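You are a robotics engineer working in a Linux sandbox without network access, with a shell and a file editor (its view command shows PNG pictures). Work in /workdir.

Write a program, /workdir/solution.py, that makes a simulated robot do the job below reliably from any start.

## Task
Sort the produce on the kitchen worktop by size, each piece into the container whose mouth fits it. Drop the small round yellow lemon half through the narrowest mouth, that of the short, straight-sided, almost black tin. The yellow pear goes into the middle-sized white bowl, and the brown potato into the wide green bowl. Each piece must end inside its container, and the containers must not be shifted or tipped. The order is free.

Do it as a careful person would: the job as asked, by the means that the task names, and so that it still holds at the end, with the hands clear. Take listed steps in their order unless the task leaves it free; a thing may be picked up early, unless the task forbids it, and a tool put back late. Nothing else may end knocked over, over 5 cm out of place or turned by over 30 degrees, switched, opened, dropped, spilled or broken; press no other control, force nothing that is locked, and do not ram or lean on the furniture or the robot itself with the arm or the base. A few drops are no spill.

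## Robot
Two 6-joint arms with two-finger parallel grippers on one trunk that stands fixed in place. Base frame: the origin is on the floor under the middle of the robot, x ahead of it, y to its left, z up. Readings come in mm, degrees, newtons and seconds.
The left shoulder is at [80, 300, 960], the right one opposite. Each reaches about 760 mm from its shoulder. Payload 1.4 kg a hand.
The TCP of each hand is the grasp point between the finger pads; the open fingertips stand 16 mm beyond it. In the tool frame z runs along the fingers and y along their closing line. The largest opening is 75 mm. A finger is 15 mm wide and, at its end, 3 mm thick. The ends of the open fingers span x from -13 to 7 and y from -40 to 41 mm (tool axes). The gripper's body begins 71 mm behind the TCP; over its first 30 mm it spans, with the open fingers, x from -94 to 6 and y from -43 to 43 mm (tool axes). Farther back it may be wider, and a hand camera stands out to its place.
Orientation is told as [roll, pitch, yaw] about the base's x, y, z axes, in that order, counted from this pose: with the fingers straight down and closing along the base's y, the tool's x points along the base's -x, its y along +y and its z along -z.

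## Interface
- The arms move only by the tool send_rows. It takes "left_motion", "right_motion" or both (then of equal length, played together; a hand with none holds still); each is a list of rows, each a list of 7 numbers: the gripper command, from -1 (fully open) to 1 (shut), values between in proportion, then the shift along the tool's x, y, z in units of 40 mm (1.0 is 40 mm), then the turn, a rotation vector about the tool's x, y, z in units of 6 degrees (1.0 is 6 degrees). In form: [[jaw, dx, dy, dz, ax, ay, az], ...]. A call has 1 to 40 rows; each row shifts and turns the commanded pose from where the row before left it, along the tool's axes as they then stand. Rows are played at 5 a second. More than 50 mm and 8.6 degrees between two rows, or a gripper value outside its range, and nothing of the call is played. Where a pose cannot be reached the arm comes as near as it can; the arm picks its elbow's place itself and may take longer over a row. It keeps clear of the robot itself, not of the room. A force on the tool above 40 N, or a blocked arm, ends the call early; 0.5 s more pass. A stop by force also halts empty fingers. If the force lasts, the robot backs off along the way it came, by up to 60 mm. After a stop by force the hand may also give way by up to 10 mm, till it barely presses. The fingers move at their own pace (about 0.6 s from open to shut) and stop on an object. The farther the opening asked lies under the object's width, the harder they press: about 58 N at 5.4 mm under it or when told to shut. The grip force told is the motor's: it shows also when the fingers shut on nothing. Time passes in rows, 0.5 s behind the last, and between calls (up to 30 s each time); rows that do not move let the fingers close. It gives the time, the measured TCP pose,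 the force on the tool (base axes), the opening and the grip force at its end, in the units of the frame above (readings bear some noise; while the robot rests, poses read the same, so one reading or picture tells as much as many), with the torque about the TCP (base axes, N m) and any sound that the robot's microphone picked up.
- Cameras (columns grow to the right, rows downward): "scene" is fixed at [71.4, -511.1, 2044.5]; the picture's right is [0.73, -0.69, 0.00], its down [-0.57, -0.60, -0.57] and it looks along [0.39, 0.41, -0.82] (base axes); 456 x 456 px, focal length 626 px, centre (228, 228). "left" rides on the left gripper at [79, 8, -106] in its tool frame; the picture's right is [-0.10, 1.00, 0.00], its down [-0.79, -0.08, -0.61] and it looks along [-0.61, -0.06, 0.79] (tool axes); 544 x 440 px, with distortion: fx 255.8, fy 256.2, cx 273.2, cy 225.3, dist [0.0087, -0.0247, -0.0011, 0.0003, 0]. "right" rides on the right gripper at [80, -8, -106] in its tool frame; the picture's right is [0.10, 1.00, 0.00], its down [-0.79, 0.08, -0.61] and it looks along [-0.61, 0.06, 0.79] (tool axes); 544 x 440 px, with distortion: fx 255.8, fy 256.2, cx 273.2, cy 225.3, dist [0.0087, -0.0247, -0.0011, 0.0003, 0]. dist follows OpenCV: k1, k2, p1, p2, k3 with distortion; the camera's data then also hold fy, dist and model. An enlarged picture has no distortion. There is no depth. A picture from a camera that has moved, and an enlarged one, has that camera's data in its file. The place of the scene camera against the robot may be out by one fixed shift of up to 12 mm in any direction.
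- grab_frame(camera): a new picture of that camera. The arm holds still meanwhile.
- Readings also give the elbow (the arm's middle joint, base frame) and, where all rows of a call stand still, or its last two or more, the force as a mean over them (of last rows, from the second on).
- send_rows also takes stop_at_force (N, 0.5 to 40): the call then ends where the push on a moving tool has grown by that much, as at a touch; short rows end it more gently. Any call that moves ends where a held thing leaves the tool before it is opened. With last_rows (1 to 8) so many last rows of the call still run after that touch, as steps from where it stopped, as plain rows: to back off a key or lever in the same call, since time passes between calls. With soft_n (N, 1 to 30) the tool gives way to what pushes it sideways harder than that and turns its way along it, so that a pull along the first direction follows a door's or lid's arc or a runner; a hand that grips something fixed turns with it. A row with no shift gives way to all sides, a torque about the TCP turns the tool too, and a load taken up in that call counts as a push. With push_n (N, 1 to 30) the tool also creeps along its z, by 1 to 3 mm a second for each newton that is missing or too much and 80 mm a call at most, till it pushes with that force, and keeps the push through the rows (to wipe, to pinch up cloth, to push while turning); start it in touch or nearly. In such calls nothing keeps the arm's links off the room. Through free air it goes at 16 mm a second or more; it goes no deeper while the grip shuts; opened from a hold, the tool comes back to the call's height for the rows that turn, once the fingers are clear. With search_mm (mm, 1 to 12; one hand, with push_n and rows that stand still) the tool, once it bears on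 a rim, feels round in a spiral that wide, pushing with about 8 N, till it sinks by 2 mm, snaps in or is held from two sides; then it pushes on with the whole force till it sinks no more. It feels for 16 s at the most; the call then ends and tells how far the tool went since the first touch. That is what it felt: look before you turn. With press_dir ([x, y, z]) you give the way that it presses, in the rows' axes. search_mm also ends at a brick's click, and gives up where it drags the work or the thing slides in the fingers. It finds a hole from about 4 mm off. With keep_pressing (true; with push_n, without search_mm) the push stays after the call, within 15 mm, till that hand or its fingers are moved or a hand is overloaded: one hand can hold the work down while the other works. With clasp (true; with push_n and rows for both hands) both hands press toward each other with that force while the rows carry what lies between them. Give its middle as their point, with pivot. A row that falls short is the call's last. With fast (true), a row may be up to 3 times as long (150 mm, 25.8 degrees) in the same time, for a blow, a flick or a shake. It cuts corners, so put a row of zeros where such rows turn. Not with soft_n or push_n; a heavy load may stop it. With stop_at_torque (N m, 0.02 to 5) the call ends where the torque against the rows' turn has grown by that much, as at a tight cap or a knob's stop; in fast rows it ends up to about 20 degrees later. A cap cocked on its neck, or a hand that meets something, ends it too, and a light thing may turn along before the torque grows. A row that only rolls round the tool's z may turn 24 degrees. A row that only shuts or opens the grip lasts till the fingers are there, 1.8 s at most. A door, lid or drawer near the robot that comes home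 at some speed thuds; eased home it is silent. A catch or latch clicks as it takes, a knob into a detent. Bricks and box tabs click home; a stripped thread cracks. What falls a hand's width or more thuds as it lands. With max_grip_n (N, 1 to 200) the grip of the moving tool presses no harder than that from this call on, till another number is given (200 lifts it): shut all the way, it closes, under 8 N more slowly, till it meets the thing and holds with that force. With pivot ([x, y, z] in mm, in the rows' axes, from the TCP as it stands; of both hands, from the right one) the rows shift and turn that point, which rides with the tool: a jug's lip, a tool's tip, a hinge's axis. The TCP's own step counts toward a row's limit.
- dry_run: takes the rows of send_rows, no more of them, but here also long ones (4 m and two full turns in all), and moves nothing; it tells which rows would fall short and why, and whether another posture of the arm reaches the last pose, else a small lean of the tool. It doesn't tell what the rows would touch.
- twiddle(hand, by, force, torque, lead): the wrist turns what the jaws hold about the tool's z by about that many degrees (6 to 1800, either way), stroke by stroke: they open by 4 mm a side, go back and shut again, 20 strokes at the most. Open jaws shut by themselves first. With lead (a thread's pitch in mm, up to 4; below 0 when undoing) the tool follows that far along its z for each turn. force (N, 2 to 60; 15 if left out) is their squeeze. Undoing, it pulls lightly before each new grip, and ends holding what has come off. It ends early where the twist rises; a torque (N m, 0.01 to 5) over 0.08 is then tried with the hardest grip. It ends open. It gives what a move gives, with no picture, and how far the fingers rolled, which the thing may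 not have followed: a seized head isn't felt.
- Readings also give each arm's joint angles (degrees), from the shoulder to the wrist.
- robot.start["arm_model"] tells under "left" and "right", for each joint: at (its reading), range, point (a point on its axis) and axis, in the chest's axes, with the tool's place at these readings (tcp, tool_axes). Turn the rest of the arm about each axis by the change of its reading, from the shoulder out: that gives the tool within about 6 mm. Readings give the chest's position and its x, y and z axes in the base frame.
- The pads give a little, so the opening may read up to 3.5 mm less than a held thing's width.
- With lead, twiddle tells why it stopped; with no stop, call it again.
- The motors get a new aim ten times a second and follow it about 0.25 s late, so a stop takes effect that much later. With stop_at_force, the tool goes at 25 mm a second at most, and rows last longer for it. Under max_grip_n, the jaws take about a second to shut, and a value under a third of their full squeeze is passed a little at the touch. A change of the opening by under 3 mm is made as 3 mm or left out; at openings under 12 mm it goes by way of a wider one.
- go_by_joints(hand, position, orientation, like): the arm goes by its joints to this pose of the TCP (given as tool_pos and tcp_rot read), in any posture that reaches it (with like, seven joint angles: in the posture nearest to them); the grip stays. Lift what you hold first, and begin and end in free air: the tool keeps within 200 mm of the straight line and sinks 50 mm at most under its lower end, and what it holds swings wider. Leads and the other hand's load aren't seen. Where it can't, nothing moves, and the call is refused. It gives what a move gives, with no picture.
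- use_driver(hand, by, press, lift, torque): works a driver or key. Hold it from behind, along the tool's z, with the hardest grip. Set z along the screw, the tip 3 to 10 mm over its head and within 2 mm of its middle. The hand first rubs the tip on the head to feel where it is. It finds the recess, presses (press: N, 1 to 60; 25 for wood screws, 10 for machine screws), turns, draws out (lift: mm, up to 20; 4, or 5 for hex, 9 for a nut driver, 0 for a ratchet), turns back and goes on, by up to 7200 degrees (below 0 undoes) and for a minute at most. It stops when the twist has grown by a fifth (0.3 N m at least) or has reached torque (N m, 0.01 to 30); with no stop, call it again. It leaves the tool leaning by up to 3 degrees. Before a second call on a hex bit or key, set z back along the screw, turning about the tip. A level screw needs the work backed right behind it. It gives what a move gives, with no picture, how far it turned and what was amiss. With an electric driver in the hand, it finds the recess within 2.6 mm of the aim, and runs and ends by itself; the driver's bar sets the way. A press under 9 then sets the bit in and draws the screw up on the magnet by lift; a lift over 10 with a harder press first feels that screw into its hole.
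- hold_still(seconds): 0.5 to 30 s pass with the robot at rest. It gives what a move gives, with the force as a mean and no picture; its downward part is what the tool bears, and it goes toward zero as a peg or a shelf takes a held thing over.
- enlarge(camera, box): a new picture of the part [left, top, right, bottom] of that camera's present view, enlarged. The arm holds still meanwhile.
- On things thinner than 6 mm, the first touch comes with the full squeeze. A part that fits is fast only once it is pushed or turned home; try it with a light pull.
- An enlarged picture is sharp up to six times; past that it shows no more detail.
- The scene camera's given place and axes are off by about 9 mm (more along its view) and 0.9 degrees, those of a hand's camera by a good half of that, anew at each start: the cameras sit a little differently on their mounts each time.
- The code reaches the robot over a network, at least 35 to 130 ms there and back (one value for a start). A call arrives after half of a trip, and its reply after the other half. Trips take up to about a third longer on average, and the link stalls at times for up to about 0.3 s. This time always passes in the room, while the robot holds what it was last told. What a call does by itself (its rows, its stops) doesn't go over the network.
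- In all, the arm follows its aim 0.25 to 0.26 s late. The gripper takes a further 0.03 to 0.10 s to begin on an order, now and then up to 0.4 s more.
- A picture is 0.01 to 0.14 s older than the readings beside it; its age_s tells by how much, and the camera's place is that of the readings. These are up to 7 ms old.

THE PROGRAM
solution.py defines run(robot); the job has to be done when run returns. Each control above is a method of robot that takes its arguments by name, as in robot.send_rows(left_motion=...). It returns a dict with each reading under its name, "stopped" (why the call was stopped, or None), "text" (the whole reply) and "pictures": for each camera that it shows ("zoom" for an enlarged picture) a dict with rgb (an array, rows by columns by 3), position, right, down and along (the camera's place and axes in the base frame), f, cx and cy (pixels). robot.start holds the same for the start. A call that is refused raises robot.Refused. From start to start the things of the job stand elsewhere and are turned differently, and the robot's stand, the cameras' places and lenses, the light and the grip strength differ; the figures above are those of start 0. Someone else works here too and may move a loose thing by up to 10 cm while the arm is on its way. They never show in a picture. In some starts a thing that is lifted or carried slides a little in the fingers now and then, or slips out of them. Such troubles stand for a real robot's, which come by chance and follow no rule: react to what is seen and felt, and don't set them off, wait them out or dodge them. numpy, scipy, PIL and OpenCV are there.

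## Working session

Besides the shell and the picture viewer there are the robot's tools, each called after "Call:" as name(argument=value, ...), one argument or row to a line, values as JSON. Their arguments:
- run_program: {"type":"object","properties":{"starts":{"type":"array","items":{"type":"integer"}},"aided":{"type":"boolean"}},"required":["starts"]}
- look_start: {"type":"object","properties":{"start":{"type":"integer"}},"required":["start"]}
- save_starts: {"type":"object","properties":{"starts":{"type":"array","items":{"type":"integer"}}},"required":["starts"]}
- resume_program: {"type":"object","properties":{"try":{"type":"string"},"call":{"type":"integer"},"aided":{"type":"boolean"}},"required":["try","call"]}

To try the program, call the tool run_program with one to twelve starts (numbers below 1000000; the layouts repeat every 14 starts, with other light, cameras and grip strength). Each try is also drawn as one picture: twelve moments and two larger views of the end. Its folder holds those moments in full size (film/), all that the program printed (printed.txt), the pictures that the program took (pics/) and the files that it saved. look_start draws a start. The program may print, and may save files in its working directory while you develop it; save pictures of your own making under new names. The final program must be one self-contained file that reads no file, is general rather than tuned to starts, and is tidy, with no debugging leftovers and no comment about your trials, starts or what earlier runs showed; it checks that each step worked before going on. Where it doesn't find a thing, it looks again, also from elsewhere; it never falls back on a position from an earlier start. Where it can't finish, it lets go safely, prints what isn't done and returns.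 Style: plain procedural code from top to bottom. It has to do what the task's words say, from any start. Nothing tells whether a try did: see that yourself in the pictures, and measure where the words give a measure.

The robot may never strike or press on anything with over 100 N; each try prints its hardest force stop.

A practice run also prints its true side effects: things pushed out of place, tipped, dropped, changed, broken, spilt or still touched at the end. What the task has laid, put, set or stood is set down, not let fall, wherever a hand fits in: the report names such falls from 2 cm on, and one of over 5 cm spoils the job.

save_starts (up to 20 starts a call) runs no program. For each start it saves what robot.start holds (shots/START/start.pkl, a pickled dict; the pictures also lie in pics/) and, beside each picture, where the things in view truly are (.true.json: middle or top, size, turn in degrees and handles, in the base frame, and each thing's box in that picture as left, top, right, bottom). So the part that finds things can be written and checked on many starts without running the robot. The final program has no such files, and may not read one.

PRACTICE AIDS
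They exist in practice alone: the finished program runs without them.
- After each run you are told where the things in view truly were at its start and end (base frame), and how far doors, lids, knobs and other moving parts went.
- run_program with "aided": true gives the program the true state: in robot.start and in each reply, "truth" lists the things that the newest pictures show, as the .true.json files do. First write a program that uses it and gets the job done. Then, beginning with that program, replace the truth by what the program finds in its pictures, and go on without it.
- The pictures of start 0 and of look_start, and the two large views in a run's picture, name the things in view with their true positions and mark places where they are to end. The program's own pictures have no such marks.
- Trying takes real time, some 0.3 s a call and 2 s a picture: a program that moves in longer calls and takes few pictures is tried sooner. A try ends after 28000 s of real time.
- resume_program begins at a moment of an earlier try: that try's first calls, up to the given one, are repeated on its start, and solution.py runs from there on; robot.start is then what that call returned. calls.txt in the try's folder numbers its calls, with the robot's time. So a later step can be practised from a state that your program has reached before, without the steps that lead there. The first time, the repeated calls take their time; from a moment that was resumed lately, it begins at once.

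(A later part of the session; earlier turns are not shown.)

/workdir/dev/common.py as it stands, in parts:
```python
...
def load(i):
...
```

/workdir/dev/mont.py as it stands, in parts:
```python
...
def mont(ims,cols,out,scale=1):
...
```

```bash
cd /workdir && cat dev/arm.py dev/e4.py dev/common.py dev/t1.py dev/mont.py; cat runs/010_start0/calls.txt | head -50; ls runs/010_start0
```

```text
import numpy as np, pickle
from scipy.spatial.transform import Rotation as Rot
R0=np.diag([-1.,1,-1])
HIP={'left':np.array([60.,300,960]),'right':np.array([60.,-300,960])}
UP,FORE,BEND,WR,TOOL=264.,np.hypot(245,60),np.degrees(np.arctan2(60,245)),74.,np.array([44,0,166.3])
def rmat(rpy): return Rot.from_euler('xyz',rpy,degrees=True).as_matrix()@R0
def orient(az,tilt,roll=0,lean=0):
    return (Rot.from_euler('z',az,degrees=True)*Rot.from_euler('YXZ',[-tilt,lean,roll],degrees=True)).as_matrix()@R0
def fk(h,q):
    az,sh,el,wr,lean,roll=q
    a,b,c=np.radians([sh,sh+el-BEND,sh+el+wr])
    r=20+UP*np.sin(a)+FORE*np.sin(b)+WR*np.sin(c); z=UP*np.cos(a)+FORE*np.cos(b)+WR*np.cos(c)
    R=orient(az,180-(sh+el+wr),roll,lean)
    return HIP[h]+[r*np.cos(np.radians(az)),r*np.sin(np.radians(az)),z]+R@TOOL,R
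def ik(h,p,R):
    w=p-R@TOOL-HIP[h]
    az=np.degrees(np.arctan2(w[1],w[0]))
    nt,lean,roll=Rot.from_matrix(Rot.from_euler('z',-az,degrees=True).as_matrix()@R@R0).as_euler('YXZ',degrees=True)
    t=np.radians(-nt)
    r=np.hypot(w[0],w[1])-20-WR*np.sin(t); z=w[2]+WR*np.cos(t); d=np.hypot(r,z)
    if d>UP+FORE-1.5 or d<120: return None
    sh=np.degrees(np.arctan2(r,z)-np.arccos((UP**2+d*d-FORE**2)/(2*UP*d)))
    el=np.degrees(np.arccos((d*d-UP**2-FORE**2)/(2*UP*FORE)))+BEND
    wr=180+nt-sh-el
    if abs(wr)>86.5 or abs(roll)>115 or abs(lean)>85: return None
    return np.array([az,sh,el,wr,lean,roll])
def azim(h,p): return np.degrees(np.arctan2(p[1]-HIP[h][1],p[0]-HIP[h][0]))
def line(p,R,p1,R1,step=30,ang=6):
    rv=Rot.from_matrix(R.T@R1).as_rotvec()
    n=int(max(1,np.ceil(np.linalg.norm(p1-p)/step),np.ceil(np.degrees(np.linalg.norm(rv))/ang)))
    return [(p+(p1-p)*i/n,R@Rot.from_rotvec(rv*i/n).as_matrix()) for i in range(1,n+1)]
def to_rows(p,R,path,jaw):
    out=[]
    for p1,R1 in path:
        out.append([float(jaw),*(R.T@(p1-p)/40).tolist(),*(Rot.from_matrix(R.T@R1).as_rotvec(degrees=True)/6).tolist()]); p,R=p1,R1
    return out
class D:
    def __init__(s,robot):
        s.robot=robot; s.log=[]; s.r=robot.start
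        s.cmd={h:s.pose(h) for h in HIP}; s.jaw={h:-1 for h in HIP}
        s.T={}; s.tr(robot.start)
    def tr(s,r):
        for t in r.get('truth',[]):
            if 'jug' not in t['name']: s.T[t['name'].split()[0]]=t
    def c(s,n): return np.array(s.T[n]['centre'])
    def pose(s,h): return np.array(s.r[h+'_tool_pos']),rmat(s.r[h+'_tcp_rot'])
    def go(s,h,p,R,step=30,still=0,**kw):
        p=np.array(p,float); path=line(*s.cmd[h],p,R,step)
        for a in path: assert ik(h,*a) is not None,('unreachable',a[0],p)
        path+=[path[-1]]*still
        r=s.r=s.robot.send_rows(**{h+'_motion':to_rows(*s.cmd[h],path,s.jaw[h])},**kw)
        s.cmd[h]=(p,R); pm,Rm=s.pose(h)
        print('go',h,r['t'],np.round(p),'lag',np.round(pm-p,1),np.round(Rot.from_matrix(R.T@Rm).as_rotvec(degrees=True),1),'F',r[h+'_force'],'w',r[h+'_gripper_width'],r[h+'_finger_force'],r['stopped'] or '',[l for l in r['text'].split('\n') if 'reach' in l or 'sound' in l or 'heard' in l] or '')
        if r['stopped']: s.cmd[h]=(pm,Rm)
        s.log.append(('go',h,p,R,r)); s.tr(r); return r
    def pic(s,c,box=None,tag=''):
        r=s.robot.grab_frame(camera=c) if box is None else s.robot.enlarge(camera=c,box=[int(b) for b in box])
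        s.tr(r); s.log.append(('pic',c,tag,s.r,r)); return list(r['pictures'].values())[0]
    def zoom(s,c,pic,P,half,tag=''):
        d=np.array(P)-pic['position']; z=d@pic['along']; H,W=pic['rgb'].shape[:2]
        u=pic['cx']+pic['f']*(d@pic['right'])/z; v=pic['cy']+pic['f']*(d@pic['down'])/z
        b=min(H/2,half*pic['f']/z); a=b*W/H
        u=np.clip(u,a,W-a); v=np.clip(v,b,H-b)
        return s.pic(c,[u-a,v-b,u+a,v+b],tag)
    def save(s): pickle.dump((s.robot.start,s.log),open('log.pkl','wb'))
import sys
DB=np.array([.15,.6,.5,.5,.1,.1])
def run(robot):
    sys.stdout=open('out.txt','w',buffering=1)
    d=D(robot)
    def settle(h,p,R,n=3):
        qt=ik(h,p,R)
        for i in range(n):
            pm,Rm=d.pose(h); print('     err',np.round(pm-p,1))
            if np.linalg.norm(pm-p)<1.5: return
            qm=ik(h,pm,Rm); qc=ik(h,*d.cmd[h])
            if qm is None: return
            e=qt-qm; lead=qc-qm
            new=np.where(np.abs(e)<.08,qc,qt+np.sign(e)*np.maximum(DB*.8,lead*np.sign(e)))
            if ik(h,*fk(h,new)) is None: return
            d.go(h,*fk(h,new),still=1)
        print('     err',np.round(d.pose(h)[0]-p,1))
    def at(h,p,az,tilt,**k):
        while ik(h,p+orient(az,90)[:,2]*3+[0,0,3],orient(az,tilt)) is None and tilt<100: tilt+=1
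        d.go(h,p,orient(az,tilt),**k); print('   tilt',tilt); return orient(az,tilt)
    def tr(n): d.pic(h,tag=n); t=d.T[n]; print('TRUTH',n,t['centre'],t['yaw'],t['tilt'],t['foot_top_z'])
    try:
        sc=robot.start['pictures']['scene']; z0=d.T['pear']['foot_top_z'][0]; Z=np.array([0,0,1.])
        for h,n,m,tilt,tp,gz,rz in (('right','pear','white',54,[0,0,6],33,66),('right','lemon','pork',42,[3,0,12],7,74),('left','potato','green',45,[2,0,8],29,58)):
            if d.c('pear')[1]<-300: h='right'
            p,R=d.cmd[h]
            if p[2]<950: d.go(h,[p[0]-10,p[1],995],R)
            d.go(h,[p[0],p[1],1070],orient(azim(h,p),30)) if p[2]<1000 else 0
            for back in (130,60,50):
                c=d.c(n); c[2]=z0+gz; az=azim(h,c) if n!='potato' else d.T[n]['yaw']
                R=orient(az,tilt); g=c-R@tp; at(h,g-orient(az,tilt-20)[:,2]*back,az,tilt); tr(n)
            d.go(h,g+2*Z,R,step=12); settle(h,g,R); tr(n); d.zoom('scene',sc,c,120)
            d.jaw[h]=1; d.go(h,*d.cmd[h],still=6,max_grip_n=25); tr(n)
            at(h,g+Z*30,az,tilt,step=10); tr(n)
            at(h,g+Z*90,az,tilt,step=20); tr(n)
            d.r=robot.hold_still(seconds=5); print(d.r[h+'_gripper_width']); tr(n)
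            c=d.c(m); az=azim(h,c); c[2]=z0+rz; t=c-orient(az,70)@tp
            at(h,np.r_[t[:2],g[2]+90]-orient(az,90)[:,2]*10,az,tilt,step=20); tr(n)
            R=at(h,t+Z*5,az,tilt,step=12); settle(h,t,R); tr(n); d.zoom('scene',sc,c,120)
            d.jaw[h]=max(-1,1-(d.r[h+'_gripper_width']+16)/37.5); d.go(h,*d.cmd[h],still=5); print(d.r['text'][-300:]); tr(n)
            at(h,t+Z*50-orient(az,90)[:,2]*70,az,65); d.jaw[h]=-1
            at(h,t+Z*90-orient(az,90)[:,2]*200,az,55); tr(n);d.zoom('scene',sc,c,120)
            if n!='pear': d.go(h,[400,HIP[h][1],1100],orient(0,35))
    finally: d.save()
import pickle,json,numpy as np
KEY={'pear':'pear','white pudding bowl':'white','potato':'potato','green cereal bowl':'green','lemon half':'lemon','pork pie tin':'tin'}
def load(i):
    s=pickle.load(open(f'/workdir/shots/{i}/start.pkl','rb'))
    T={}
    for c in ('left','right','scene'):
        for t in json.load(open(f'/workdir/shots/{i}/pics/000_{c}.true.json'))['things']:
            if 'magnet' in t['name']: continue
            T[KEY.get(t['name'],t['name'])]=t
    return s,T
import sys,time,types; sys.path.insert(0,'/workdir/dev')
from common import *
exec(open('/workdir/dev/p1.py').read()+open('/workdir/dev/p2.py').read())
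SHORT={'green bowl':'green','white bowl':'white','lemon half':'lemon','pear':'pear','tin':'tin','potato':'potato'}
res={n:[] for n in NAMES}; mm=[]; t0=time.time()
for i in range(int(sys.argv[1]),int(sys.argv[2])):
    s,T=load(i); job=new_job(types.SimpleNamespace(start=s))
    for h in HANDS: calibrate_mount(job,h,s['pictures'][h]); mm.append(job['mount'][h]['match'])
    v=prepare_view(job,'scene',s['pictures']['scene'])
    for n in NAMES:
        c=search(job,v,n); t=np.array(T[SHORT[n]]['centre'])
        d=[length(project(v,np.r_[p[0][:2],p[0][2]+t[2]-T[SHORT[n]]['foot_top_z'][0]-rest_height(n,p[1])])-project(v,t))*depth_of(v,t)/v['f'] for p,m in c]
        g=max([m for (p,m),e in zip(c,d) if e<48 and p[1][2,2]>.9],default=0); b=max([m for (p,m),e in zip(c,d) if e>=48],default=0); w=max([m for (p,m),e in zip(c,d) if e<48 and p[1][2,2]<.9],default=0)
        res[n].append((g,b,w))
        if g<max(b,w)+.1 or g<.6: print(i,n,'true %.2f false %.2f stance %.2f'%(g,b,w))
        if c and c[0][1]>.6: put(job,n,c[0][0],[20,20,1,20]); v['colours']=colour_maps(job,v)
for n in NAMES: print(n,np.round(np.percentile(res[n],[0,10,50,90,100],axis=0).T,2).tolist())
print(np.round(np.percentile(mm,[0,10,50]),2),time.time()-t0)
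import sys,numpy as np
from PIL import Image
def mont(ims,cols,out,scale=1):
    ims=[np.asarray(Image.open(i).convert('RGB')) if isinstance(i,str) else i for i in ims]
    h=max(i.shape[0] for i in ims); w=max(i.shape[1] for i in ims)
    rows=-(-len(ims)//cols)
    M=np.zeros((rows*h,cols*w,3),np.uint8)
    for k,i in enumerate(ims): M[k//cols*h:k//cols*h+i.shape[0],k%cols*w:k%cols*w+i.shape[1]]=i
    im=Image.fromarray(M)
    if scale!=1: im=im.resize((int(im.width*scale),int(im.height*scale)),Image.LANCZOS)
    im.save(out)
if __name__=='__main__': mont(sys.argv[3:],int(sys.argv[2]),sys.argv[1])
1 1.4 s send_rows
2 3.1 s send_rows
3 5.8 s send_rows
4 6.0 s grab_frame
5 7.2 s send_rows
6 7.4 s grab_frame
7 8.3 s send_rows
8 8.4 s grab_frame
9 10.1 s send_rows
10 11.2 s send_rows
11 12.2 s send_rows
12 12.4 s grab_frame
13 12.5 s enlarge
14 15.2 s send_rows
15 15.4 s grab_frame
16 17.1 s send_rows
17 17.2 s grab_frame
18 18.5 s send_rows
19 18.6 s grab_frame
20 24.3 s hold_still
21 24.4 s grab_frame
22 26.5 s send_rows
23 26.7 s grab_frame
24 28.4 s send_rows
25 29.5 s send_rows
26 30.6 s send_rows
27 30.8 s grab_frame
28 30.9 s enlarge
29 33.0 s send_rows
30 33.2 s grab_frame
31 34.4 s send_rows
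32 36.1 s send_rows
33 36.3 s grab_frame
34 36.5 s enlarge
35 37.8 s send_rows
36 38.0 s grab_frame
37 39.3 s send_rows
38 39.4 s grab_frame
39 40.3 s send_rows
40 40.5 s grab_frame
41 42.1 s send_rows
42 43.2 s send_rows
43 44.2 s send_rows
44 45.3 s send_rows
45 45.5 s grab_frame
46 45.6 s enlarge
47 48.9 s send_rows
48 49.1 s grab_frame
49 50.8 s send_rows
50 50.9 s grab_frame
calls.txt
film
film.png
log.pkl
out.txt
pics
printed.txt
solution.py
```

View /workdir/start0/pics/000_scene.png

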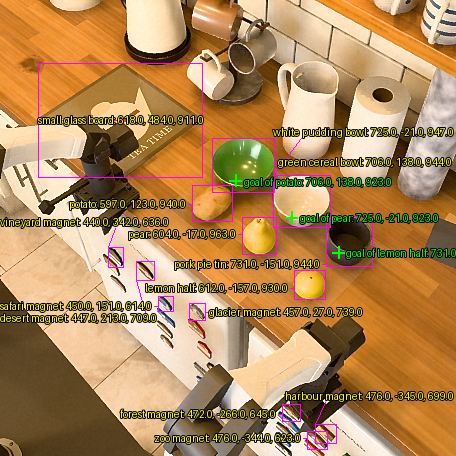

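```bash
cd /workdir && cat dev/show.py; ls runs/010_start0/pics | head -60; python3 - <<'E'
import pickle
s,log=pickle.load(open('runs/010_start1/log.pkl','rb'))
print([(i,e[1],e[2]) for i,e in enumerate([e for e in log if e[0]=='pic'])])
print(s['truth'][:2]); print(s.keys())
E
```

```text
import sys; sys.path.insert(0,'/workdir/dev')
from common import *; from mont import mont
s,log=pickle.load(open(f'/workdir/runs/{sys.argv[1]}/log.pkl','rb'))
P=[list(l[4]['pictures'].values())[0]['rgb'][::(1 if l[1]=='scene' else -1),::(1 if l[1]=='scene' else -1)] for l in log if l[0]=='pic']
print(len(P)); mont([P[int(i)] for i in sys.argv[2:]],4,'/workdir/dev/v.png',.7)
000_left.json
000_left.png
000_right.json
000_right.png
000_scene.json
000_scene.png
005_right.json
005_right.png
007_right.json
007_right.png
009_right.json
009_right.png
014_right.json
014_right.png
015_zoom.json
015_zoom.png
017_right.json
017_right.png
020_right.json
020_right.png
022_right.json
022_right.png
025_right.json
025_right.png
027_right.json
027_right.png
032_right.json
032_right.png
033_zoom.json
033_zoom.png
035_right.json
035_right.png
039_right.json
039_right.png
040_zoom.json
040_zoom.png
042_right.json
042_right.png
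044_right.json
044_right.png
046_right.json
046_right.png
052_right.json
052_right.png
053_zoom.json
053_zoom.png
056_right.json
056_right.png
058_right.json
058_right.png
060_right.json
060_right.png
063_right.json
063_right.png
065_right.json
065_right.png
071_right.json
071_right.png
072_zoom.json
072_zoom.png
[(0, 'right', 'pear'), (1, 'right', 'pear'), (2, 'right', 'pear'), (3, 'right', 'pear'), (4, 'scene', ''), (5, 'right', 'pear'), (6, 'right', 'pear'), (7, 'right', 'pear'), (8, 'right', 'pear'), (9, 'right', 'pear'), (10, 'right', 'pear'), (11, 'scene', ''), (12, 'right', 'pear'), (13, 'right', 'pear'), (14, 'scene', ''), (15, 'right', 'lemon'), (16, 'right', 'lemon'), (17, 'right', 'lemon'), (18, 'right', 'lemon'), (19, 'scene', ''), (20, 'right', 'lemon'), (21, 'right', 'lemon'), (22, 'right', 'lemon'), (23, 'right', 'lemon'), (24, 'right', 'lemon'), (25, 'right', 'lemon'), (26, 'scene', ''), (27, 'right', 'lemon'), (28, 'right', 'lemon'), (29, 'scene', ''), (30, 'right', 'potato'), (31, 'right', 'potato'), (32, 'right', 'potato'), (33, 'right', 'potato'), (34, 'scene', ''), (35, 'right', 'potato'), (36, 'right', 'potato'), (37, 'right', 'potato'), (38, 'right', 'potato'), (39, 'right', 'potato'), (40, 'right', 'potato'), (41, 'scene', ''), (42, 'right', 'potato'), (43, 'right', 'potato'), (44, 'scene', '')]
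[{'name': 'pear', 'centre': [454.0, -446.0, 974.0], 'size': [70.0, 69.0, 99.0], 'yaw': -43.0, 'tilt': 0, 'foot_top_z': [925.0, 1024.0]}, {'name': 'white pudding bowl', 'centre': [535.0, -535.0, 958.0], 'size': [120.0, 114.0, 66.0], 'yaw': -43.0, 'tilt': 0, 'foot_top_z': [925.0, 991.0]}]
dict_keys(['stopped', 'text', 't', 'left_tool_pos', 'left_tcp_rot', 'left_force', 'left_wrist_torque', 'left_gripper_width', 'left_finger_force', 'left_joint angles', 'left_elbow', 'right_tool_pos', 'right_tcp_rot', 'right_force', 'right_wrist_torque', 'right_gripper_width', 'right_finger_force', 'right_joint angles', 'right_elbow', 'chest position', 'chest axes', 'truth', 'pictures', 'arm_model'])
```

View /workdir/runs/010_start1/film.png

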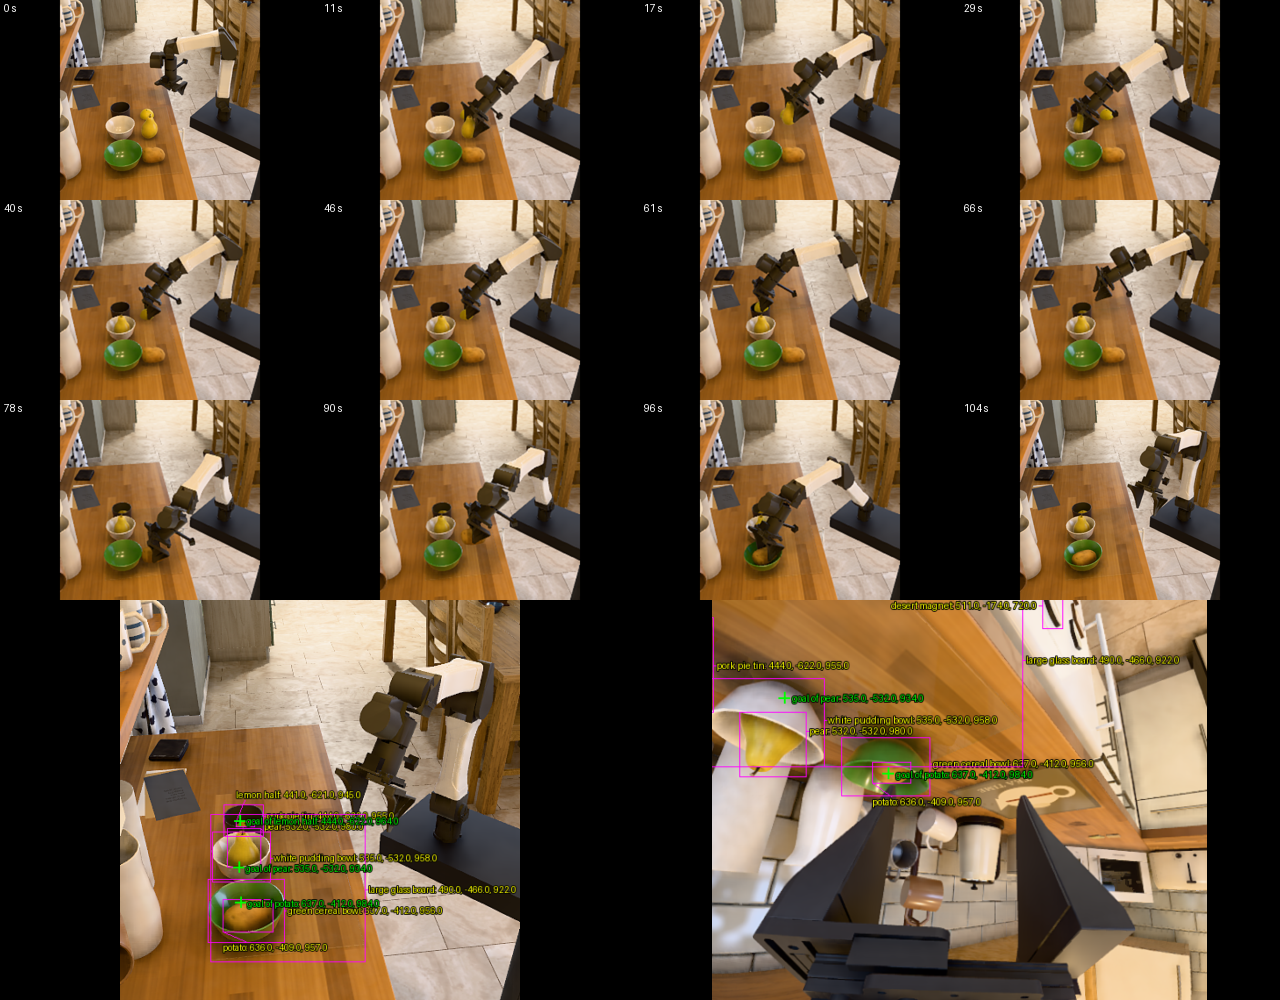

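```bash
cd /workdir && python3 - <<'E'
import sys; sys.path.insert(0,'dev')
from common import *
for i in range(14):
    s,T=load(i)
    print(i,np.round(s['left_tool_pos']),np.round(s['right_tool_pos']),s['left_tcp_rot'],'z',T['pear']['foot_top_z'][0],'yaw',T['potato']['yaw'],' '.join('%s %d,%d'%(k[:3],*T[k]['centre'][:2]) for k in ('potato','pear','lemon','green','white','tin') if k in T))
s,T=load(0)
for k,t in T.items(): print(k,t)
E
python3 - <<'E'
import sys; sys.path.insert(0,'/workdir/dev')
from mont import mont
mont([f'/workdir/shots/{i}/pics/000_scene.png' for i in range(15)],5,'/workdir/dev/v.png',.75)
E
```

```text
0 [397. 300. 886.] [ 397. -303.  884.] [0.3, -0.1, -0.5] z 914.0 yaw 3.0 pot 597,123 pea 604,-17 lem 612,-157 gre 706,138 whi 725,-21 tin 731,-151
1 [396. 303. 885.] [ 158. -532.  984.] [0.3, 0.3, -0.1] z 925.0 yaw -43.0 pot 550,-344 pea 454,-446 lem 358,-548 gre 637,-412 whi 535,-535 tin 446,-630
2 [397. 299. 888.] [ 397. -303.  884.] [-0.3, -0.1, -0.3] z 920.0 yaw 3.0 pot 597,175 pea 604,36 lem 611,-104 gre 706,191 whi 724,31 tin 730,-98
3 [400. 299. 885.] [ 397. -297.  884.] [0.4, -0.7, -0.6] z 919.0 yaw -5.0 pot 633,54 pea 622,-85 lem 611,-225 gre 744,55 whi 741,-105 tin 730,-235
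4 [398. 298. 887.] [ 397. -300.  885.] [-0.2, -0.3, -0.6] z 914.0 yaw 6.0 pot 600,154 pea 615,15 lem 631,-124 gre 708,177 whi 736,19 tin 751,-110
5 [399. 303. 885.] [ 397. -298.  884.] [0.4, -0.5, 0.0] z 912.0 yaw -4.0 pot 624,114 pea 615,-26 lem 606,-166 gre 734,117 whi 734,-44 tin 726,-173
6 [394. 298. 891.] [ 396. -300.  885.] [-0.4, 0.8, -0.5] z 910.0 yaw 0.0 pot 626,131 pea 627,-9 lem 628,-149 gre 736,141 whi 747,-19 tin 748,-149
7 [399. 298. 886.] [ 159. -537.  986.] [-0.3, -0.6, -0.5] z 915.0 yaw -47.0 pot 525,-368 pea 422,-463 lem 319,-558 gre 607,-442 whi 496,-558 tin 400,-646
8 [398. 303. 885.] [ 396. -303.  884.] [0.4, -0.2, 0.0] z 914.0 yaw -7.0 pot 647,87 pea 630,-52 lem 614,-191 gre 757,84 whi 748,-76 tin 733,-205
9 [396. 298. 885.] [ 162. -540.  983.] [-0.4, 0.1, -0.6] z 914.0 yaw -47.0 pot 551,-352 pea 449,-448 lem 346,-543 gre 633,-426 whi 523,-542 tin 428,-631
10 [397. 298. 886.] [ 157. -534.  981.] [-0.3, -0.1, -0.4] z 922.0 yaw -41.0 pot 578,-280 pea 487,-386 lem 396,-492 gre 668,-344 whi 584,-463 tin 487,-571
11 [398. 300. 885.] [ 158. -534.  980.] [-0.4, -0.1, -0.1] z 919.0 yaw -38.0 pot 579,-278 pea 493,-388 lem 406,-498 gre 672,-338 whi 581,-470 tin 501,-572
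12 [396. 298. 887.] [ 397. -300.  885.] [-0.5, 0.0, -0.6] z 915.0 yaw 2.0 pot 607,131 pea 613,-9 lem 619,-149 gre 717,145 whi 733,-14 tin 739,-144
13 [397. 298. 885.] [ 158. -538.  984.] [-0.3, 0.0, -0.5] z 920.0 yaw -44.0 pot 553,-340 pea 457,-441 lem 360,-542 gre 640,-408 whi 537,-531 tin 447,-625
pear {'name': 'pear', 'centre': [604.0, -17.0, 963.0], 'size': [70.0, 69.0, 99.0], 'yaw': 3.0, 'tilt': 0, 'foot_top_z': [914.0, 1013.0], 'box': [242, 217, 276, 254]}
white {'name': 'white pudding bowl', 'centre': [725.0, -21.0, 947.0], 'size': [120.0, 114.0, 66.0], 'yaw': 3.0, 'tilt': 0, 'foot_top_z': [914.0, 980.0], 'box': [273, 175, 330, 227]}
potato {'name': 'potato', 'centre': [597.0, 123.0, 940.0], 'size': [91.0, 66.0, 53.0], 'yaw': 3.0, 'tilt': 0, 'foot_top_z': [914.0, 966.0], 'box': [192, 185, 232, 221]}
green {'name': 'green cereal bowl', 'centre': [706.0, 138.0, 944.0], 'size': [140.0, 133.0, 61.0], 'yaw': 3.0, 'tilt': 0, 'foot_top_z': [914.0, 975.0], 'box': [212, 138, 274, 192]}
lemon {'name': 'lemon half', 'centre': [612.0, -157.0, 930.0], 'size': [65.0, 65.0, 32.0], 'yaw': 3.0, 'tilt': 0, 'foot_top_z': [914.0, 946.0], 'box': [294, 270, 325, 299]}
tin {'name': 'pork pie tin', 'centre': [731.0, -151.0, 944.0], 'size': [90.0, 90.0, 60.0], 'yaw': 3.0, 'tilt': 0, 'foot_top_z': [914.0, 974.0], 'box': [326, 216, 372, 266]}
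small glass board {'name': 'small glass board', 'centre': [618.0, 484.0, 911.0], 'size': [280.0, 300.0, 5.0], 'yaw': 3.0, 'tilt': 0, 'foot_top_z': [909.0, 914.0], 'box': [38, 63, 202, 177]}
```

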